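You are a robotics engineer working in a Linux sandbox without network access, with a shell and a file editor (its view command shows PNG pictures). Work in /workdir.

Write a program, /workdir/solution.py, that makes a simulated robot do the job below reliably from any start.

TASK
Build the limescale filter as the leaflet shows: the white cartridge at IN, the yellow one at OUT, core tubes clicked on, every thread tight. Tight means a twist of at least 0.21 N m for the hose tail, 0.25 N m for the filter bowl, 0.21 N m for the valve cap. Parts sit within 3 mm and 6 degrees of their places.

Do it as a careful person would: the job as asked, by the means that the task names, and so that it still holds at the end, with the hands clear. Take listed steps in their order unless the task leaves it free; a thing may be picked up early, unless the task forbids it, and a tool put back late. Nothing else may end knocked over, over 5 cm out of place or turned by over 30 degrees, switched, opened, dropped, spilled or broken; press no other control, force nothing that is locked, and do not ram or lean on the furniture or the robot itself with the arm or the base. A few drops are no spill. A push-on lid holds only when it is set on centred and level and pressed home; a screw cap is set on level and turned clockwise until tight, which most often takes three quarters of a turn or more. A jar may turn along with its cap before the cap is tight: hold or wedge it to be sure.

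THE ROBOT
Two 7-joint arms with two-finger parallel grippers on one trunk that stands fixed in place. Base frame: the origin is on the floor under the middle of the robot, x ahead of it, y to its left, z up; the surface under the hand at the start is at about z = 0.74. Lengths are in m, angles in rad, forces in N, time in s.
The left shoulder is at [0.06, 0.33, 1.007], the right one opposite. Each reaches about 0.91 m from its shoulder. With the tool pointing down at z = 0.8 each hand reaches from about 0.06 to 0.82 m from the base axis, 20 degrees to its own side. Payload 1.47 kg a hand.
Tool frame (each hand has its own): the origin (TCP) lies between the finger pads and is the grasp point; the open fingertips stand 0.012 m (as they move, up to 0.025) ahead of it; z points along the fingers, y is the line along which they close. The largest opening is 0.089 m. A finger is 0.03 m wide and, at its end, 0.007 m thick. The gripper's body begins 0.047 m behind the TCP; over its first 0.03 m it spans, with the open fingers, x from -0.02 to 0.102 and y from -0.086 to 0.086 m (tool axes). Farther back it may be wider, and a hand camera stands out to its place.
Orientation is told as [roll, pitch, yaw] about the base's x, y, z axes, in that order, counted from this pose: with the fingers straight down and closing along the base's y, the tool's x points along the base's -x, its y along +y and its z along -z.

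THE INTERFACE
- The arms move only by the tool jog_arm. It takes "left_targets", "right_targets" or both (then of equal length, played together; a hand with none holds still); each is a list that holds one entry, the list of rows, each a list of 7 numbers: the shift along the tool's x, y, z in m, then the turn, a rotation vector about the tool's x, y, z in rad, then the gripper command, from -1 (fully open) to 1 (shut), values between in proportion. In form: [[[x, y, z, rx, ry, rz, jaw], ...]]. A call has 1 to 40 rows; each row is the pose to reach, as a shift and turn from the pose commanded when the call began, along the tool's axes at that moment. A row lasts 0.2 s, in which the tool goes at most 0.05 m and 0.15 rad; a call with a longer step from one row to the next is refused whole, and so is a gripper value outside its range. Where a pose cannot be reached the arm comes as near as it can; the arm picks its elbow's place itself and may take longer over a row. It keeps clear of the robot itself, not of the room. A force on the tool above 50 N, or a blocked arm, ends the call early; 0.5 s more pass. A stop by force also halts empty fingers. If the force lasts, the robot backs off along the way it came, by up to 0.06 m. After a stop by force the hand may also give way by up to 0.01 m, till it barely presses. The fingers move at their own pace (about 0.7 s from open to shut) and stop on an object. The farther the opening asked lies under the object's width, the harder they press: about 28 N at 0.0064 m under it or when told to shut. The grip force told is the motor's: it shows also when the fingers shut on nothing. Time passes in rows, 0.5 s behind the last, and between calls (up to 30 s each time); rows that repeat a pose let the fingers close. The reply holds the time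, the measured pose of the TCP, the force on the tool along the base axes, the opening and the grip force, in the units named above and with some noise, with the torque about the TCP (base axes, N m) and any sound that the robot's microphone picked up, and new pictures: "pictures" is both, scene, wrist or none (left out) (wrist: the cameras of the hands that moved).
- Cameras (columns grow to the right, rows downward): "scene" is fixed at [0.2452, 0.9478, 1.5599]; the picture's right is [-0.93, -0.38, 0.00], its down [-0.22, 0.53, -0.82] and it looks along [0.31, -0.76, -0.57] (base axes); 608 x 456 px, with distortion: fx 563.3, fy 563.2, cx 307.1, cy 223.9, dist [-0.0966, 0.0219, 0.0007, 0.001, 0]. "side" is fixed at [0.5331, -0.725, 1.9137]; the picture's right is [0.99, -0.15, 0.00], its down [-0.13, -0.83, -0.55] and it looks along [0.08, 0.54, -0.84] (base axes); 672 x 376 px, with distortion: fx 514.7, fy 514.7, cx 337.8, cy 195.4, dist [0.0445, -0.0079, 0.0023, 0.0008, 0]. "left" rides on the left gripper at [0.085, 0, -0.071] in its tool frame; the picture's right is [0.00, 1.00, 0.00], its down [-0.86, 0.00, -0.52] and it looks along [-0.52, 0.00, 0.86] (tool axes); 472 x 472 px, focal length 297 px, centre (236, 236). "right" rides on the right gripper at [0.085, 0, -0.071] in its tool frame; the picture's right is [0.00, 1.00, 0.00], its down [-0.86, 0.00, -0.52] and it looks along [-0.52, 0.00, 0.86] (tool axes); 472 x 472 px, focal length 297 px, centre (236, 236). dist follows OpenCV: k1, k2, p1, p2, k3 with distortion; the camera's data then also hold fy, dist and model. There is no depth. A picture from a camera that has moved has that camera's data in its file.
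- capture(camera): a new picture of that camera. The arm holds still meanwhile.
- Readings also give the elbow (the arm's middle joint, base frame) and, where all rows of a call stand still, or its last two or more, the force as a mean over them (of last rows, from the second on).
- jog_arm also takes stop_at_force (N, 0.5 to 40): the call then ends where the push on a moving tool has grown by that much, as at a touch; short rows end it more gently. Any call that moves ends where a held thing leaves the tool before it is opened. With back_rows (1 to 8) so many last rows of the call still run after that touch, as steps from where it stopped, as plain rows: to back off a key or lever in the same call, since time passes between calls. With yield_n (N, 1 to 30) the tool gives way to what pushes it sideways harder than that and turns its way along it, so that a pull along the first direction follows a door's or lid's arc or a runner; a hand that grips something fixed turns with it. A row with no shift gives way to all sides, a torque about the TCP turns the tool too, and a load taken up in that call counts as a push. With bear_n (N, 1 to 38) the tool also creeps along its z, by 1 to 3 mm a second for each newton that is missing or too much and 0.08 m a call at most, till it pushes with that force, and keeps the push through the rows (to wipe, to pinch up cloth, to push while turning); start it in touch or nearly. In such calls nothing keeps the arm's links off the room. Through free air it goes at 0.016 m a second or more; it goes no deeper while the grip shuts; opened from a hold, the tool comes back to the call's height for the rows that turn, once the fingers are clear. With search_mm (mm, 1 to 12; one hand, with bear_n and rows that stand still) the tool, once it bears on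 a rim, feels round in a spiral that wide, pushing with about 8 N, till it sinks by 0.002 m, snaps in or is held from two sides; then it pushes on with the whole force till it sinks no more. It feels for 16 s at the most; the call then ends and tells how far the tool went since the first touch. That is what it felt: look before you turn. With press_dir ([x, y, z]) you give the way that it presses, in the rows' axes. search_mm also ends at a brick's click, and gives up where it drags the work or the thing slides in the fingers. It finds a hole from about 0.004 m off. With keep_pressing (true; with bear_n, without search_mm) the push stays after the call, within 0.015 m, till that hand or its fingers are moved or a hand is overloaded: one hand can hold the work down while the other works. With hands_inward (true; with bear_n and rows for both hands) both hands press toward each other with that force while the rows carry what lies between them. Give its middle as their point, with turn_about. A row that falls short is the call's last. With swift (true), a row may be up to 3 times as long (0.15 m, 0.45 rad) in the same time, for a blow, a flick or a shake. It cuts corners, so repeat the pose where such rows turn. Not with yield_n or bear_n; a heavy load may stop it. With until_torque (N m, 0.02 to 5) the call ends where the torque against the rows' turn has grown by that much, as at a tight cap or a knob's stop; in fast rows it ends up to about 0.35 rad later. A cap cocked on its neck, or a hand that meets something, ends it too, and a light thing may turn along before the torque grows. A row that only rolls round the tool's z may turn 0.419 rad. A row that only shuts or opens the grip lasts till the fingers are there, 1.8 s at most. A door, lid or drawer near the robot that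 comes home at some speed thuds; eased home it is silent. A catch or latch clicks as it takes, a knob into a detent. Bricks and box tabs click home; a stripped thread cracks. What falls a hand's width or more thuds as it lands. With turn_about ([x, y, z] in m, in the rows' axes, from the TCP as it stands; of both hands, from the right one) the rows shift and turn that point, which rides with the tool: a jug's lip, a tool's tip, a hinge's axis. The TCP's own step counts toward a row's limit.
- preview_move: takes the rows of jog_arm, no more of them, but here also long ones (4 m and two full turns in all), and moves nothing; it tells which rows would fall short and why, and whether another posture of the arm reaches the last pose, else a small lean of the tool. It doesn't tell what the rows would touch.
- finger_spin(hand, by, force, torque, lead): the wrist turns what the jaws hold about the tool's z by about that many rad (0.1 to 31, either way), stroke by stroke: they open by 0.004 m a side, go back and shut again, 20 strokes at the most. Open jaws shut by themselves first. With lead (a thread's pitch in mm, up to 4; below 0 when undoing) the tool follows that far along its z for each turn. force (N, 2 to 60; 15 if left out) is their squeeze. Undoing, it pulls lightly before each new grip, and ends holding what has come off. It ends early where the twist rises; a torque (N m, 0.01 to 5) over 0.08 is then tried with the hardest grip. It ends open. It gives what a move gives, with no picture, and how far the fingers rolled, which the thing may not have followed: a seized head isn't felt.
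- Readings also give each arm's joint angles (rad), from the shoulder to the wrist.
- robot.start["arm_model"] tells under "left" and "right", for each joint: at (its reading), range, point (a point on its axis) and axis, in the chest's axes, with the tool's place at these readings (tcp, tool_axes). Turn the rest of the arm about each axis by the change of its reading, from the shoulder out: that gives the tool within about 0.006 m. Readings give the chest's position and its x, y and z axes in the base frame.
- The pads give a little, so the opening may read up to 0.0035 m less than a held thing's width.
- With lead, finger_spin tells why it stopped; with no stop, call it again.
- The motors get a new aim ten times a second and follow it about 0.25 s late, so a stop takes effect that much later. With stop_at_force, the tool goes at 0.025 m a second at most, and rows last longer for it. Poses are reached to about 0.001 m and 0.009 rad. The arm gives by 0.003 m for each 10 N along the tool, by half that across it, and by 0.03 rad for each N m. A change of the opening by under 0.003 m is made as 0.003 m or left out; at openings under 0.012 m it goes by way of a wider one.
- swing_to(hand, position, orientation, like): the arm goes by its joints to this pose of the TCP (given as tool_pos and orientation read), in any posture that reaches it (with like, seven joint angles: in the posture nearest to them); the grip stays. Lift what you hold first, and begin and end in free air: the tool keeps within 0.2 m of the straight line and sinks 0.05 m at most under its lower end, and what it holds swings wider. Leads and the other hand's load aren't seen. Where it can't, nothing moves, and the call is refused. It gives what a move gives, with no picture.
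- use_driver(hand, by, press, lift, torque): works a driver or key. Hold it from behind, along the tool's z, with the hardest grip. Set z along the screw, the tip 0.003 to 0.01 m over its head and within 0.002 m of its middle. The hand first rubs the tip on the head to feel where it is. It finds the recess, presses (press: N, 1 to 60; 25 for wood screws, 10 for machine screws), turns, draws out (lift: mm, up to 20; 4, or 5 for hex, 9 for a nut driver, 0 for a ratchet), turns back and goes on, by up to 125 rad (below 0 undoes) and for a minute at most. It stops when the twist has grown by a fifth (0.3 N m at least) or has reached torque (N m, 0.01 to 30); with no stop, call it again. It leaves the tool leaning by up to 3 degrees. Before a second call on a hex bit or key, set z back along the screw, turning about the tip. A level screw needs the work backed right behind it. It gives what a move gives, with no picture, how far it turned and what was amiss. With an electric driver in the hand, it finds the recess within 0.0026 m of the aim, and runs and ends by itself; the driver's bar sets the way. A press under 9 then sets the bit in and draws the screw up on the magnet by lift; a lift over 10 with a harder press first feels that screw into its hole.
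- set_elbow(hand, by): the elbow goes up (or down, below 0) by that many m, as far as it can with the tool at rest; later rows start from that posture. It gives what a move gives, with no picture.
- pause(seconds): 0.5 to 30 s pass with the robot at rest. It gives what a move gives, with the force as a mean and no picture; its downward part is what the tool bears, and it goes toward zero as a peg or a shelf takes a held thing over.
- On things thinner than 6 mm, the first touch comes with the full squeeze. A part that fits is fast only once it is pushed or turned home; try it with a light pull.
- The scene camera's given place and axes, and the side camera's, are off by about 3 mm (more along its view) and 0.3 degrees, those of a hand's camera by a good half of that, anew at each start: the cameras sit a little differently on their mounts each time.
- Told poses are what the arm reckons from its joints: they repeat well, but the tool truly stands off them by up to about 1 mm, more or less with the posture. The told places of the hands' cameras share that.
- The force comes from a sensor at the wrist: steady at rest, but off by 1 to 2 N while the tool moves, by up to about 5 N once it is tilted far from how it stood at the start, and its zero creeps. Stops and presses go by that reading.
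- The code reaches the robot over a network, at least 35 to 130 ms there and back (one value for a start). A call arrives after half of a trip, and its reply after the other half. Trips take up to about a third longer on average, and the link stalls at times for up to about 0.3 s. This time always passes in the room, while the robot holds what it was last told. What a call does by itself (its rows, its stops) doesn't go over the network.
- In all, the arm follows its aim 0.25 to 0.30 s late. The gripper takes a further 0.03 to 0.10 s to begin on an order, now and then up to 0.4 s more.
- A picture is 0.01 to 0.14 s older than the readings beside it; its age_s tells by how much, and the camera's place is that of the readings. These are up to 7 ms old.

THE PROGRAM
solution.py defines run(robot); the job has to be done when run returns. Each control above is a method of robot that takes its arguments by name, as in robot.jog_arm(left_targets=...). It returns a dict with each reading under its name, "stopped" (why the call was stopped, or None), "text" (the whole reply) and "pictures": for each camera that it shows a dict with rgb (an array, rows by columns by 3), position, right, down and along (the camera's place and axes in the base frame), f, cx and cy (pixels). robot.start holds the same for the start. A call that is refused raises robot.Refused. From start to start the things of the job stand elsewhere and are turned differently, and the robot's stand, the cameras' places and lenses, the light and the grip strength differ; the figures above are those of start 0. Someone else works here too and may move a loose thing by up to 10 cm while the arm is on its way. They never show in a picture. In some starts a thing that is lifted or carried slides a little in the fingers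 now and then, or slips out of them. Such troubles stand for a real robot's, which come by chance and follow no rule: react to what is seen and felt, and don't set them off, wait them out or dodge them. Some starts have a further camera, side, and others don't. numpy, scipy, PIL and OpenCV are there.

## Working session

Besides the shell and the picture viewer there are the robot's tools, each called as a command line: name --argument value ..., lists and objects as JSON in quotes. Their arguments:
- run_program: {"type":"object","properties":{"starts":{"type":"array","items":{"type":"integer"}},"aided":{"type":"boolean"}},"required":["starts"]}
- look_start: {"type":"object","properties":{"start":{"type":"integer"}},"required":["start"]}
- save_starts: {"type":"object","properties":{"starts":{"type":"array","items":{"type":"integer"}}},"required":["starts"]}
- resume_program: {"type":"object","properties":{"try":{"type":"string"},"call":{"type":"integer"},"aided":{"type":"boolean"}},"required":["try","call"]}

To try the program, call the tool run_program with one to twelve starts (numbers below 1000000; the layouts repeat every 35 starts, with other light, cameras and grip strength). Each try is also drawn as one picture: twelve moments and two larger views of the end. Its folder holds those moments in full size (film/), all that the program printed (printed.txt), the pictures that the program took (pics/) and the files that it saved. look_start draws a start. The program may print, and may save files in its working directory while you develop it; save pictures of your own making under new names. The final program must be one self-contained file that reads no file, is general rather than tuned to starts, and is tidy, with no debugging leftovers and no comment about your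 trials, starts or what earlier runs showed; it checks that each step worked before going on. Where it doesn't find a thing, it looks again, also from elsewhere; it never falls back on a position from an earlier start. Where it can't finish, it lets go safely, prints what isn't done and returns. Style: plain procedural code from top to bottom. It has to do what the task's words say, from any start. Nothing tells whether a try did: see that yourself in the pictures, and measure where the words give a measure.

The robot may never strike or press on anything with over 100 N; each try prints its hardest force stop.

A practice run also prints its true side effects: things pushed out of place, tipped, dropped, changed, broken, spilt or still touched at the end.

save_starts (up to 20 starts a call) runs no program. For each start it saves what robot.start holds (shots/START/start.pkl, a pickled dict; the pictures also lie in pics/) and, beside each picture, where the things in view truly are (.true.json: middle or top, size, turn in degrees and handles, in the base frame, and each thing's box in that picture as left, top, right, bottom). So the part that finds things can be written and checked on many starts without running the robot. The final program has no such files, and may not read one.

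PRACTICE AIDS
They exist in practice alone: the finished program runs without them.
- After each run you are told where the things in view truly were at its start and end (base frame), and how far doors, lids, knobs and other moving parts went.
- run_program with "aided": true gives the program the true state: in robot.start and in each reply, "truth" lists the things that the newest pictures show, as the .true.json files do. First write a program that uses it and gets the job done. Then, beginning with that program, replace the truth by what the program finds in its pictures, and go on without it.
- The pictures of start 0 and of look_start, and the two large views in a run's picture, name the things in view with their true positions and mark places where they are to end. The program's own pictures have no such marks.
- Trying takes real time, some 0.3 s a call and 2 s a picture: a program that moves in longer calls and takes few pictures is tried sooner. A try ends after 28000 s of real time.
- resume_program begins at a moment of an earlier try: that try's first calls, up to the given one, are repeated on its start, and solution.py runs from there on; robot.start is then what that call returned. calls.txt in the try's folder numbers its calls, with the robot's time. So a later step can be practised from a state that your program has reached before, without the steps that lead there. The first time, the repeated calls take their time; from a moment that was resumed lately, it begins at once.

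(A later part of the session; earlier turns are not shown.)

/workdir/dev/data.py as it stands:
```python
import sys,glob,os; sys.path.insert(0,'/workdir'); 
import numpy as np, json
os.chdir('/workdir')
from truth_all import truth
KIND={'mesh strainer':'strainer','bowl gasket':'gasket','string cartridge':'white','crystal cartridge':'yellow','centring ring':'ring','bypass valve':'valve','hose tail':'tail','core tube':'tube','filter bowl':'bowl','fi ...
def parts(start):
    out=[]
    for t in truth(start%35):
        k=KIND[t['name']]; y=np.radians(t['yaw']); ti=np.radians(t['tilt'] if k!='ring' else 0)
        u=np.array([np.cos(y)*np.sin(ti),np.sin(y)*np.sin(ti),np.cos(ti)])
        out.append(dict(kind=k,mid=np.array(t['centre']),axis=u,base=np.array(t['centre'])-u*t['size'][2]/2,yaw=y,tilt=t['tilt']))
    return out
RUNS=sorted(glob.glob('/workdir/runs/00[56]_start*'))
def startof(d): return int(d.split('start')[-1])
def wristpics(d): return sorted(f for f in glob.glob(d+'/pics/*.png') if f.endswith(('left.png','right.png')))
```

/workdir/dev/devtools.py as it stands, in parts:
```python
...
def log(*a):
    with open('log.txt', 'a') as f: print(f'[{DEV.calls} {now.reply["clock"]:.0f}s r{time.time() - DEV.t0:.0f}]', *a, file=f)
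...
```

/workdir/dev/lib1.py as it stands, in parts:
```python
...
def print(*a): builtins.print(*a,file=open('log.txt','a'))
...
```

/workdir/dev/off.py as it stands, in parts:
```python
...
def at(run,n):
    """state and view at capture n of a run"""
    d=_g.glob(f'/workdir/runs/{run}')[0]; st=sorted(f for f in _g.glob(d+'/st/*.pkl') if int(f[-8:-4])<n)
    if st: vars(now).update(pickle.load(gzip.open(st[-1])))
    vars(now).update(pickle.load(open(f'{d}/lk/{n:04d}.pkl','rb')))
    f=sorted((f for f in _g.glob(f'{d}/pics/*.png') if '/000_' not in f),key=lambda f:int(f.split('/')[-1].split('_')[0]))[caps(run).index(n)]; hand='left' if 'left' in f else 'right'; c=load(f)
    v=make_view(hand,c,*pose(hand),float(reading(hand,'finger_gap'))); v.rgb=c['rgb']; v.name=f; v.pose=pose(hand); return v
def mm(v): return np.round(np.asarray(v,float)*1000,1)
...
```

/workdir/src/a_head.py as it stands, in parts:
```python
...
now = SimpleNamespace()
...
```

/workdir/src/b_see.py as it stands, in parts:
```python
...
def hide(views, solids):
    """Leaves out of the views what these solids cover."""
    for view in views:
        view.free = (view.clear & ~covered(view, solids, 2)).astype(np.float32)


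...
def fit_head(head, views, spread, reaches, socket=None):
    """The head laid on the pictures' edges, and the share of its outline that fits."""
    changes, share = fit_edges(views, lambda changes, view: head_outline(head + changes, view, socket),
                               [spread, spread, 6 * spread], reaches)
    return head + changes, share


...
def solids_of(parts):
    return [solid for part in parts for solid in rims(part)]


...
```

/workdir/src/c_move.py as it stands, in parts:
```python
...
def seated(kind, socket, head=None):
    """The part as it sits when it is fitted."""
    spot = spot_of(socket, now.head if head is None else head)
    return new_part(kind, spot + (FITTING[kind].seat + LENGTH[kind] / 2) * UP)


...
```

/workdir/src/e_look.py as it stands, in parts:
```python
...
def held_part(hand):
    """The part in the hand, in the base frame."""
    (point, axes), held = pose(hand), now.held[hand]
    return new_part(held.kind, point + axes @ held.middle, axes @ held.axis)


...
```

View /workdir/pics/m.png

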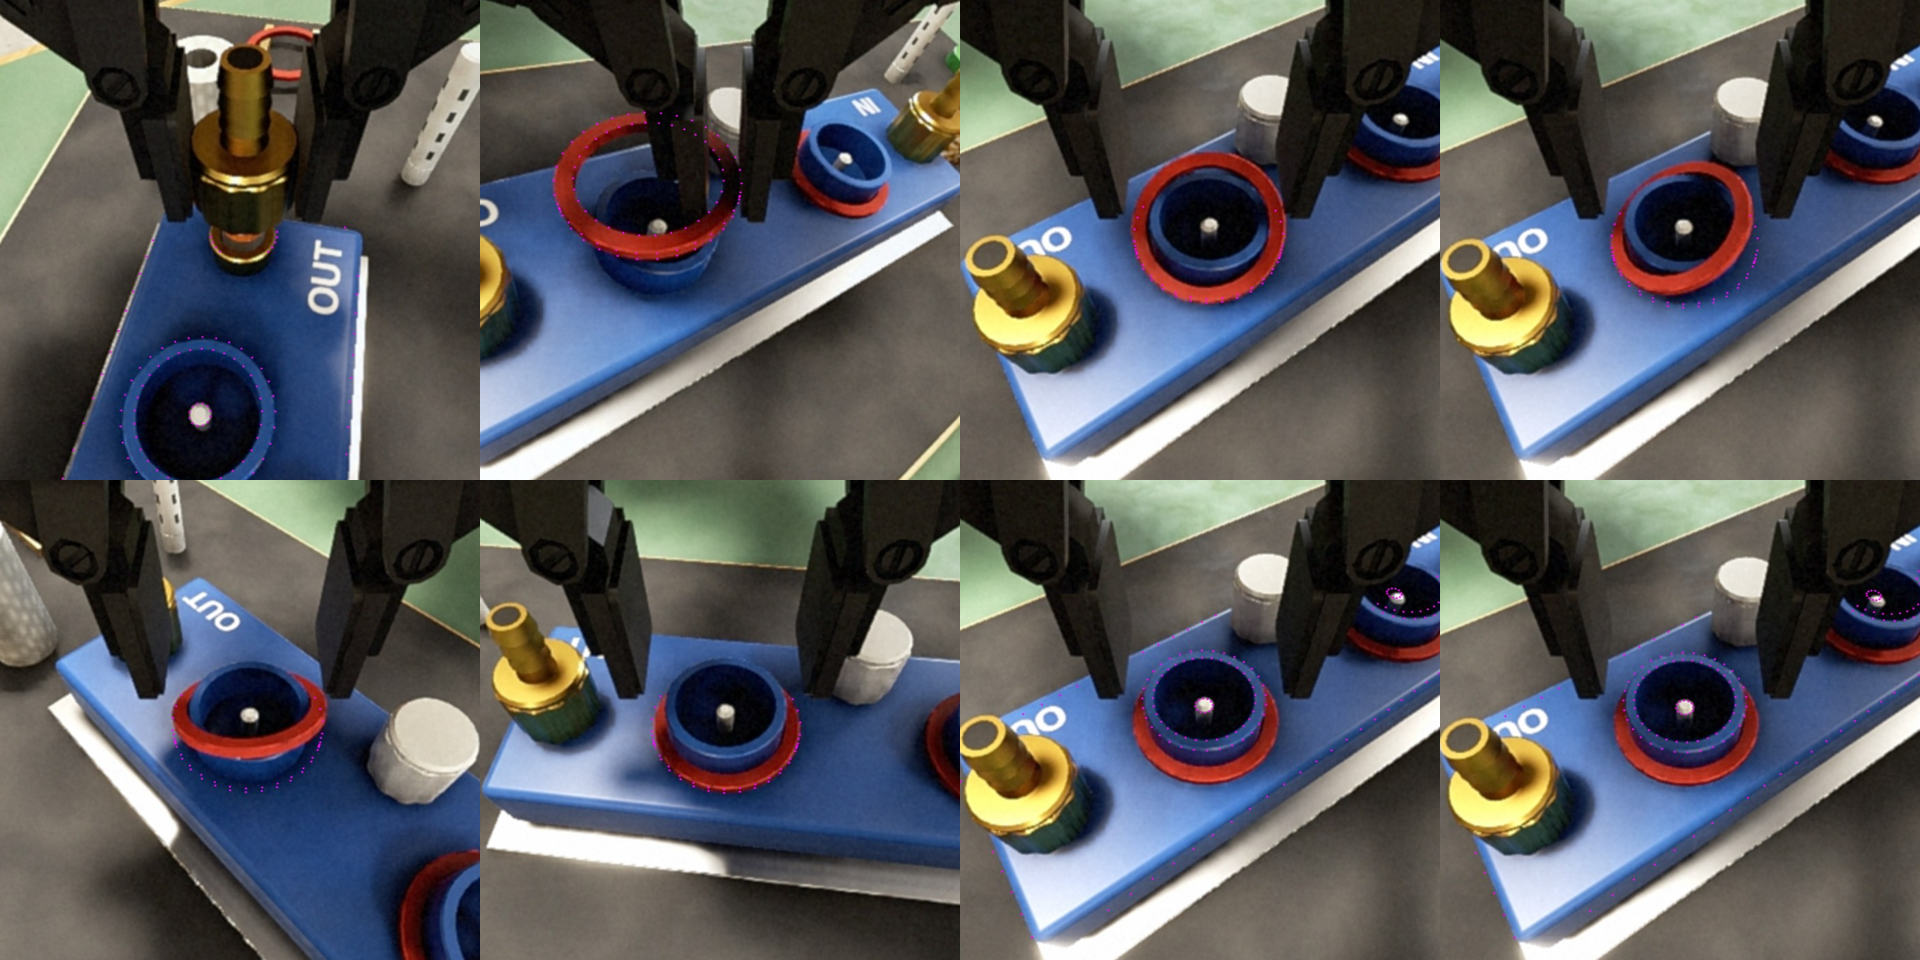

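```bash
cd /workdir && cat > dev/t42.py <<'E'
from off import *
import re,glob
from multiprocessing import Pool
def job(d):
    out=[]
    L=open(d+'/log.txt').read(); run=d.split('/')[-1]
    H=[(int(m.group(1)),float(m.group(2)),float(m.group(3))) for m in re.finditer(r'\[(\d+) \d+s r\d+\]    head (\S+) .* yaw (\S+)',L)]
    for i,(n,sh,yaw) in enumerate(H):
        jump=abs(yaw-H[i-1][2]) if i else 0
        if sh>0.55 and jump<0.015: continue
        v=at(run,n)
        parts = now.loose + [seated(*step) for step in now.fitted if step[0] != 'gasket']
        hide([v], solids_of(parts) + (solids_of([held_part(v.hand)]) if now.held[v.hand] else []))
        a,sa=fit_head(now.head,[v],0.002,(5,4,3,2,1.5)); b,sb=fit_head(now.head,[v],0.006,(16,12,8,6,4,3,2,1.5))
        if sa<0.45 or jump>=0.015: out.append(f'{run} {n} {v.hand} narrow {sa:.2f} {mm(a-now.head)} wide {sb:.2f} {mm(b-now.head)} logged yaw {yaw-now.head[2]:.3f} next {[round(h[2]-now.head[2],3) for h in H[i+1:i+5]]}')
    return out
for o in Pool(4).map(job,sorted(glob.glob('/workdir/runs/029_*')+glob.glob('/workdir/runs/03[01]_*'))): print('\n'.join(o))
E
cd dev && timeout 560 python3 t42.py
```

```text
029_start217 233 right narrow 0.26 [ 0.7  0.3 -1. ] wide 0.62 [-4.1 -3.1 47.2] logged yaw 0.048 next [np.float64(0.005), np.float64(-0.001), np.float64(-0.001), np.float64(0.001)]
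029_start217 259 right narrow 0.60 [  3.9   0.5 -40.8] wide 0.71 [  4.4   0.7 -49. ] logged yaw -0.043 next [np.float64(-0.049), np.float64(-0.049), np.float64(-0.047), np.float64(-0.049)]
029_start217 408 left narrow 0.41 [  1.3   0.1 -18.2] wide 0.38 [  0.6  -0.1 -34.5] logged yaw -0.018 next [np.float64(0.007), np.float64(0.007), np.float64(0.001), np.float64(-0.034)]
029_start217 418 left narrow 0.81 [-1.4  0.2 24.8] wide 0.31 [ -0.3  -4.  -32.9] logged yaw 0.025 next [np.float64(0.025), np.float64(0.019), np.float64(-0.015), np.float64(0.026)]
029_start217 466 right narrow 0.42 [  0.3  -0.3 -28.2] wide 0.46 [  0.5  -0.1 -34.7] logged yaw -0.035 next [np.float64(0.007), np.float64(0.018), np.float64(0.013), np.float64(-0.005)]
029_start217 478 left narrow 0.42 [-0.8  2.1 -3.6] wide 0.57 [ 3.8  3.8 41.4] logged yaw 0.041 next [np.float64(0.053), np.float64(0.048), np.float64(0.03), np.float64(0.029)]
029_start217 517 left narrow 0.82 [ -0.    1.8 -17.1] wide 0.80 [  0.2   1.8 -19.7] logged yaw -0.018 next [np.float64(-0.019), np.float64(-0.009)]

029_start222 555 right narrow 0.65 [-0.3  2.4 18.3] wide 0.63 [  2.3   2.4 -22.3] logged yaw 0.019 next [np.float64(0.016), np.float64(0.019), np.float64(0.016), np.float64(0.015)]
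029_start222 688 right narrow 0.33 [  0.9   1.6 -19.8] wide 0.47 [  1.4   3.6 -24. ] logged yaw -0.024 next [np.float64(-0.041)]
029_start222 697 right narrow 0.30 [  0.1  -0.2 -11.6] wide 0.33 [  0.5   2.3 -16.7] logged yaw -0.017 next []
029_start227 468 left narrow 0.80 [-0.9  0.1 18.7] wide 0.79 [-0.9  0.2 19.4] logged yaw 0.019 next [np.float64(0.017), np.float64(0.018), np.float64(0.018), np.float64(0.006)]
029_start227 531 right narrow 0.80 [-0.1  1.5 17.3] wide 0.79 [-0.1  1.5 18.5] logged yaw 0.017 next [np.float64(0.02), np.float64(0.01), np.float64(0.014), np.float64(0.012)]
029_start227 590 left narrow 0.58 [-1.8  0.8 15.4] wide 0.52 [  1.3  -0.7 -23.7] logged yaw 0.017 next [np.float64(0.024), np.float64(0.02)]

030_start225 55 left narrow 0.77 [ -0.5  -0.8 -51.6] wide 0.78 [ -0.4  -0.8 -54.2] logged yaw -0.054 next [np.float64(-0.056), np.float64(-0.053), np.float64(-0.053), np.float64(-0.053)]
030_start229 75 left narrow 0.44 [-0.6 -1.  -1.2] wide 0.39 [ 1.1 -0.2 18.6] logged yaw -0.001 next [np.float64(-0.0), np.float64(0.011), np.float64(0.006), np.float64(-0.006)]
030_start229 114 left narrow 0.35 [-0.5 -1.3 -2.7] wide 0.44 [-2.2 -1.4  9.9] logged yaw 0.011 next [np.float64(0.007), np.float64(-0.006), np.float64(-0.005), np.float64(-0.005)]
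030_start229 120 left narrow 0.42 [ 0.7 -0.1 -2. ] wide 0.42 [  2.4   0.1 -17. ] logged yaw -0.005 next [np.float64(-0.017), np.float64(-0.017), np.float64(-0.016), np.float64(-0.016)]

031_start246 80 left narrow 0.82 [ -0.2  -1.3 -25.1] wide 0.83 [ -0.2  -1.3 -25.3] logged yaw -0.026 next [np.float64(-0.025), np.float64(-0.025), np.float64(-0.026), np.float64(-0.026)]
031_start250 456 left narrow 0.71 [-0.6  1.  14.5] wide 0.73 [-0.7  1.  16.8] logged yaw 0.015 next [np.float64(-0.003), np.float64(-0.009), np.float64(0.012), np.float64(0.012)]
031_start250 470 left narrow 0.72 [  1.6  -0.5 -18. ] wide 0.72 [  1.7  -0.5 -20.3] logged yaw -0.018 next [np.float64(-0.024), np.float64(-0.003), np.float64(-0.004), np.float64(0.005)]
031_start250 486 left narrow 0.70 [-1.6  0.4 21.3] wide 0.39 [ 3.9 -0.1 24.7] logged yaw 0.021 next [np.float64(0.021), np.float64(0.03), np.float64(0.029), np.float64(0.027)]
031_start253 93 left narrow 0.41 [  0.1  -1.  -24.5] wide 0.87 [  0.2  -2.  -58.8] logged yaw -0.059 next [np.float64(-0.059), np.float64(-0.06), np.float64(-0.058), np.float64(-0.058)]
031_start258 308 right narrow 0.48 [  0.9  -0.1 -22.4] wide 0.65 [ 2.3  0.3 -0.6] logged yaw -0.022 next [np.float64(0.002), np.float64(-0.0), np.float64(-0.001), np.float64(-0.0)]
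031_start258 314 right narrow 0.68 [ 0.6  0.5 25.5] wide 0.67 [ 0.6  0.5 26.3] logged yaw 0.024 next [np.float64(0.022), np.float64(0.022), np.float64(0.022), np.float64(0.023)]
031_start258 389 left narrow 0.55 [-0.3  0.8 36.4] wide 0.41 [2.6 1.  5.8] logged yaw 0.037 next [np.float64(0.039), np.float64(0.002), np.float64(-0.003), np.float64(-0.023)]
031_start258 397 left narrow 0.27 [ 0.2 -0.1  2. ] wide 0.27 [0.2 0.1 3.3] logged yaw 0.002 next [np.float64(-0.035), np.float64(-0.04), np.float64(-0.06), np.float64(-0.06)]
031_start258 407 left narrow 0.38 [ -0.4  -0.6 -10.5] wide 0.82 [ -2.5   0.  -36.3] logged yaw -0.037 next [np.float64(-0.043), np.float64(-0.062), np.float64(-0.062), np.float64(-0.063)]
031_start258 430 left narrow 0.76 [ -1.9  -0.4 -18. ] wide 0.78 [ -1.7  -0.4 -21.9] logged yaw -0.019 next [np.float64(-0.02), np.float64(-0.02), np.float64(-0.02), np.float64(-0.022)]
031_start267 75 left narrow 0.71 [  0.5  -1.3 -27.5] wide 0.71 [  0.5  -1.3 -28.1] logged yaw -0.028 next [np.float64(-0.023), np.float64(-0.028), np.float64(-0.032), np.float64(-0.034)]
031_start267 612 left narrow 0.47 [ 1.2  0.9 14.6] wide 0.49 [ 1.2  1.1 16.1] logged yaw 0.016 next [np.float64(0.008), np.float64(-0.002)]
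031_start272 275 right narrow 0.63 [  1.1   0.8 -18.9] wide 0.69 [-2.7  0.7 55.7] logged yaw -0.021 next [np.float64(-0.015), np.float64(-0.017), np.float64(-0.037), np.float64(-0.014)]
031_start272 311 right narrow 0.46 [  1.1   0.9 -19.7] wide 0.66 [2.2 0.9 1.8] logged yaw -0.021 next [np.float64(0.002), np.float64(0.002), np.float64(0.002), np.float64(0.019)]
031_start272 318 right narrow 0.74 [ 0.6  0.5 23.9] wide 0.72 [ 0.6  0.5 24.4] logged yaw 0.023 next [np.float64(0.023), np.float64(0.023), np.float64(0.04), np.float64(0.021)]
031_start272 353 right narrow 0.50 [ 0.9  1.5 16. ] wide 0.51 [ 0.9  1.5 17.1] logged yaw 0.017 next [np.float64(-0.002), np.float64(0.001), np.float64(-0.0), np.float64(-0.004)]
031_start272 367 right narrow 0.73 [  1.1   0.2 -18. ] wide 0.71 [  1.1   0.3 -18.2] logged yaw -0.018 next [np.float64(-0.016), np.float64(-0.017), np.float64(-0.02), np.float64(-0.022)]
031_start272 540 left narrow 0.68 [-0.7  0.4 22.7] wide 0.61 [-1.4 -0.3 19.5] logged yaw 0.024 next [np.float64(0.01), np.float64(0.01), np.float64(0.001)]
031_start276 324 right narrow 0.43 [ 0.1 -0.1 -4.5] wide 0.39 [-1.8 -0.  33.1] logged yaw -0.005 next [np.float64(-0.003), np.float64(-0.002), np.float64(0.029), np.float64(0.038)]
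031_start276 330 right narrow 0.44 [-0.9  0.3  2.7] wide 0.39 [ 0.5  0.1 32.8] logged yaw 0.002 next [np.float64(0.003), np.float64(0.034), np.float64(0.043), np.float64(0.043)]
031_start276 342 right narrow 0.43 [-0.2 -1.   3. ] wide 0.47 [-1.4 -0.9 30.5] logged yaw 0.031 next [np.float64(0.04), np.float64(0.039), np.float64(-0.001), np.float64(-0.001)]
031_start276 361 left narrow 0.24 [  0.2  -0.8 -24. ] wide 0.78 [  1.1   3.  -40.7] logged yaw -0.041 next [np.float64(-0.041), np.float64(-0.057), np.float64(-0.055), np.float64(-0.082)]
031_start276 385 right narrow 0.59 [  0.4  -2.3 -15.7] wide 0.57 [  0.6  -2.3 -18.8] logged yaw -0.017 next [np.float64(-0.014), np.float64(-0.041), np.float64(-0.04), np.float64(-0.041)]
031_start276 420 left narrow 0.38 [-1.7 -1.1 -1.7] wide 0.49 [  1.6   3.2 -27.1] logged yaw -0.027 next [np.float64(-0.026), np.float64(-0.027), np.float64(-0.012), np.float64(-0.02)]
031_start276 449 left narrow 0.59 [-0.7  1.8 15. ] wide 0.51 [  1.6   1.7 -31.4] logged yaw 0.015 next [np.float64(0.007), np.float64(0.02), np.float64(0.037), np.float64(0.04)]
031_start276 493 left narrow 0.70 [ 0.4  0.5 16.1] wide 0.54 [ 0.3 -4.4 23.2] logged yaw 0.017 next [np.float64(0.02), np.float64(0.023), np.float64(0.022), np.float64(0.015)]
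031_start276 592 right narrow 0.60 [  0.7   0.7 -15.6] wide 0.55 [  1.   -2.5 -19.8] logged yaw -0.017 next [np.float64(-0.028), np.float64(-0.027)]
031_start276 626 right narrow 0.36 [-0.1 -0.8  0.1] wide 0.34 [-0.9 -0.8 -4.2] logged yaw 0.001 next []
031_start279 484 right narrow 0.45 [ 1.1 -0.7 -4.8] wide 0.49 [  0.5  -2.4 -21.4] logged yaw -0.021 next [np.float64(-0.008), np.float64(0.003), np.float64(0.004), np.float64(-0.0)]
```

```bash
cd /workdir; ls; wc -l src/*.py; cat dev/options.json; grep -n "def see_head" -A75 src/e_look.py
```

```text
dev
pics
runs
shots
solution.py
src
start0
truth_all.py
  198 src/a_head.py
  599 src/b_see.py
  318 src/c_move.py
  195 src/d_plan.py
  233 src/e_look.py
  517 src/f_job.py
 2060 total
{"troubles":20,"real":7000}
169:def see_head(view, socket):
170-    """Corrects the head's place from a close picture, most exactly at this socket."""
171-    parts = now.loose + [seated(*step) for step in now.fitted if step[0] != 'gasket']
172-    hide([view], solids_of(parts) + (solids_of([held_part(view.hand)]) if now.held[view.hand] else []))
173-    head, share = fit_head(now.head, [view], 0.002, (5, 4, 3, 2, 1.5))
174-    if share < 0.45:
175-        head, share = max((head, share), fit_head(now.head, [view], 0.006, (16, 12, 8, 6, 4, 3, 2, 1.5)),
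176-                          key=lambda guess: guess[1])
177-    before = now.head  #D
178-    if share < 0.25:
179-        now.head_known = False
180-        log('   head share', share); overlay(view, [], head)  #D
181-        raise Trouble('the head is not where it was')
182-    now.head = fit_head(head, [view], 0.001, (2, 1.5), socket)[0]
183-    log('   head', round(share, 2), mm(spot_of(socket, head) - spot_of(socket, before)), mm(spot_of(socket, now.head) - spot_of(socket, head)), 'yaw %.4f' % now.head[2])  #D
184-    overlay(view, [held_part(view.hand)] if now.held[view.hand] else [], now.head)  #D
185-
186-
187-def held_part(hand):
188-    """The part in the hand, in the base frame."""
189-    (point, axes), held = pose(hand), now.held[hand]
190-    return new_part(held.kind, point + axes @ held.middle, axes @ held.axis)
191-
192-
193-def hold_as(hand, part):
194-    point, axes = pose(hand)
195-    now.held[hand] = new_part(part.kind, (part.middle - point) @ axes, part.axis @ axes)
196-
197-
198-def see_gasket(view):
199-    """Corrects the held gasket's pose: the grip may shift it, and tilt it about the wall by which it is held."""
200-    view.free[:-22] = 1
201-    part, axes = held_part(view.hand), pose(view.hand)[1]
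202-    lever = axes[:, 1] * now.held[view.hand].middle[1]
203-    starts = [new_part('gasket', part.middle + tilt @ lever - lever, tilt @ part.axis)
204-              for tilt in map(turn, np.linspace(-0.15, 0.15, 7)[:, None] * axes[:, 0])]
205-    seen, share = max((fit_part(start, [view], [0.0015, 0.001, 0.0007], [0.03, 0.02, 0.002], frame=axes)
206-                       for start in starts), key=lambda guess: guess[1] + likeness(guess[0], [view])[0])
207-    if share > 0.4:
208-        hold_as(view.hand, seen)
209-    log('   held', mm(now.held[view.hand].middle), mm((seen.middle - part.middle) @ axes), now.held[view.hand].axis.round(3), round(share, 2)); overlay(view, [seen])  #D
210-
211-
212-def see_slide(view):
213-    """Follows the held part if it has slid or turned in the fingers."""
214-    view.free[:-22] = 1
215-    part, axes = held_part(view.hand), pose(view.hand)[1]
216-    guesses = [fit_part(new_part(part.kind, part.middle - slide * UP, part.axis), [view], [0.0002, 0.0005, 0.002],
217-                        [0.003, 0.03, 0.003], frame=axes) for slide in np.arange(0, 0.013, 0.003)]
218-    merits = [share + likeness(seen, [view])[0] - 0.1 * (index > 0) for index, (seen, share) in enumerate(guesses)]
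219-    seen = guesses[int(np.argmax(merits))][0]
220-    log('   slide', mm((seen.middle - part.middle) @ axes), (seen.axis @ axes).round(3), np.round(merits, 2))  #D
221-    if np.linalg.norm(seen.middle - part.middle) > 0.002 or seen.axis @ part.axis < np.cos(0.05):
222-        hold_as(view.hand, seen)
223-
224-
225-def shows_seated(view, kind, socket):
226-    """Whether the picture shows the part in its seat."""
227-    hide([view], head_solids(now.head)[2:] if kind == 'gasket' else [])
228-    part = seated(kind, socket)
229-    seen, share = fit_part(part, [view], [0.0005, 0.0005, 0.002], [0.005] * 3)
230-    log('   seated', kind, mm(seen.middle - part.middle), round(share, 2), np.round(likeness(seen, [view]), 2)); overlay(view, [seen])  #D
231-    return share + likeness(seen, [view])[0] > (1.27 if kind == 'gasket' else 0.7)
232-
233-
```

```bash
cd /workdir; cat dev/t42.py; cat dev/ed.py; cat dev/build.sh; cat dev/off.py
```

```text
from off import *
import re,glob
from multiprocessing import Pool
def job(d):
    out=[]
    L=open(d+'/log.txt').read(); run=d.split('/')[-1]
    H=[(int(m.group(1)),float(m.group(2)),float(m.group(3))) for m in re.finditer(r'\[(\d+) \d+s r\d+\]    head (\S+) .* yaw (\S+)',L)]
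    for i,(n,sh,yaw) in enumerate(H):
        jump=abs(yaw-H[i-1][2]) if i else 0
        if sh>0.55 and jump<0.015: continue
        v=at(run,n)
        parts = now.loose + [seated(*step) for step in now.fitted if step[0] != 'gasket']
        hide([v], solids_of(parts) + (solids_of([held_part(v.hand)]) if now.held[v.hand] else []))
        a,sa=fit_head(now.head,[v],0.002,(5,4,3,2,1.5)); b,sb=fit_head(now.head,[v],0.006,(16,12,8,6,4,3,2,1.5))
        if sa<0.45 or jump>=0.015: out.append(f'{run} {n} {v.hand} narrow {sa:.2f} {mm(a-now.head)} wide {sb:.2f} {mm(b-now.head)} logged yaw {yaw-now.head[2]:.3f} next {[round(h[2]-now.head[2],3) for h in H[i+1:i+5]]}')
    return out
for o in Pool(4).map(job,sorted(glob.glob('/workdir/runs/029_*')+glob.glob('/workdir/runs/03[01]_*'))): print('\n'.join(o))
import os; os.chdir('/workdir')
A,B,C,D,E,F=['src/'+f for f in ('a_head.py','b_see.py','c_move.py','d_plan.py','e_look.py','f_job.py')]
def sub(f,a,b):
    s=open(f).read(); assert s.count(a)==1,(f,s.count(a),a); open(f,'w').write(s.replace(a,b))
def put(f,name,text):
    """replace the top-level function `name`"""
    import re
    s=open(f).read(); m=re.search(r'^def '+name+r'\(.*?(?=\n\n\n|\Z)',s,re.S|re.M); assert m,name
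    tail='\n' if m.end()==len(s) else ''
    open(f,'w').write(s[:m.start()]+text.strip('\n')+tail+s[m.end():])
# dev/build.sh [final]
cd /workdir
if [ "$1" = final ]; then cat src/*.py | grep -v '#D$' > solution.py
else cat src/*.py dev/devtools.py | sed "s|^OPT = json.load.*|OPT = json.loads('$(cat dev/options.json)')|" > solution.py; fi
python3 -c "import ast;ast.parse(open('/workdir/solution.py').read())" && wc -l solution.py
true
import sys,time; sys.path.insert(0,'/workdir/dev')
from data import *; from vis0 import load; from PIL import Image
import glob as _g
SRC=''.join(l if not l.rstrip().endswith('#D') or 'now.candidates' in l or 'part.merit =' in l or 'now.ends' in l else '\n' for f in sorted(_g.glob('/workdir/src/*.py')) for l in open(f))
exec(compile(SRC,'sol','exec'))
CT=np.array([0.085,0,-0.071]); CA=np.array([[0,1,0],[-0.857,0,-0.515],[-0.515,0,0.857]]).T
def reset():
    now.mount_error={h:np.zeros(6) for h in SIDE}; now.balance={h:np.ones(3,np.float32) for h in SIDE}
def oview(f,gap=0.089):
    c=load(f); A=np.column_stack([c['right'],c['down'],c['along']]); R=A@CA.T
    v=make_view('left' if 'left' in f else 'right',c,c['position']-R@CT,R,gap); v.name=f; v.rgb=c['rgb']; return v
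COL=dict(table=(0,70,0),mat=(50,50,50),grey=(130,130,130),white=(255,255,255),glass=(0,200,220),red=(255,0,0),warm=(255,170,0),green=(0,255,0),blue=(0,0,255))
def paint(v):
    o=np.zeros((472,472,3),np.float32)
    for k,c in COL.items(): o=o*(1-v.tint[k][...,None])+v.tint[k][...,None]*np.array(c)
    o[v.free==0]=o[v.free==0]*0.5+np.array([100,0,100])
    return np.clip(o,0,255).astype(np.uint8)
def sheet(ims,cols,scale=1,out='/workdir/pics/m.png'):
    ims=list(ims)
    while len(ims)%cols: ims.append(ims[0]*0)
    M=np.vstack([np.hstack(ims[i:i+cols]) for i in range(0,len(ims),cols)]); Image.fromarray(M).resize((int(M.shape[1]*scale),int(M.shape[0]*scale)),Image.LANCZOS).save(out)
NM={'white':'white cartridge','yellow':'yellow cartridge'}
def crop(v,parts,size=150,tint=False,pad=1.5):
    p=parts[0]; uv=project(v,rims(p)).reshape(-1,2); m=(uv.min(0)+uv.max(0))/2; h=(uv.max(0)-uv.min(0)).max()/2*pad+4; z=size/2/h
    M=np.array([[-z,0,size/2+z*m[0]],[0,-z,size/2+z*m[1]]])
    im=cv2.warpAffine(paint(v) if tint else (255*(v.rgb/255.)**0.75).astype(np.uint8),M,(size,size),flags=cv2.INTER_CUBIC)
    for p,col in zip(parts,[(255,0,255),(0,255,255),(255,255,0)]):
        q,_,w=part_outline(p,v)
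        for a in q[w>0]@M[:,:2].T+M[:,2]: cv2.circle(im,tuple((a*16).round().astype(int)),9,col,-1,cv2.LINE_AA,4)
    return im
def best_views(p,V,n):
    W=[v for v in V if likeness(p,[v])[1]>0.5]; W.sort(key=lambda v:np.linalg.norm(v.eye-p.middle)); return (W+V)[:n]
def setup(s):
    d=[d for d in RUNS if startof(d)==s][0]; reset(); V=[oview(f) for f in wristpics(d)]; S=V[:10]
    head=search_head(S)
    for h in SIDE: now.head,_=fit_mount(head,[v for v in V if v.hand==h])
    now.candidates=[]; map_ground(S,[]); hide(V,head_solids(now.head))
    return V,S,[new_part(NM.get(t['kind'],t['kind']),t['mid'],t['axis']) for t in parts(s) if t['kind']!='head']
import pickle,gzip
def at(run,n):
    """state and view at capture n of a run"""
    d=_g.glob(f'/workdir/runs/{run}')[0]; st=sorted(f for f in _g.glob(d+'/st/*.pkl') if int(f[-8:-4])<n)
    if st: vars(now).update(pickle.load(gzip.open(st[-1])))
    vars(now).update(pickle.load(open(f'{d}/lk/{n:04d}.pkl','rb')))
    f=sorted((f for f in _g.glob(f'{d}/pics/*.png') if '/000_' not in f),key=lambda f:int(f.split('/')[-1].split('_')[0]))[caps(run).index(n)]; hand='left' if 'left' in f else 'right'; c=load(f)
    v=make_view(hand,c,*pose(hand),float(reading(hand,'finger_gap'))); v.rgb=c['rgb']; v.name=f; v.pose=pose(hand); return v
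def mm(v): return np.round(np.asarray(v,float)*1000,1)
def caps(run): return sorted(int(f[-8:-4]) for f in _g.glob(f'/workdir/runs/{run}/lk/*.pkl'))
```

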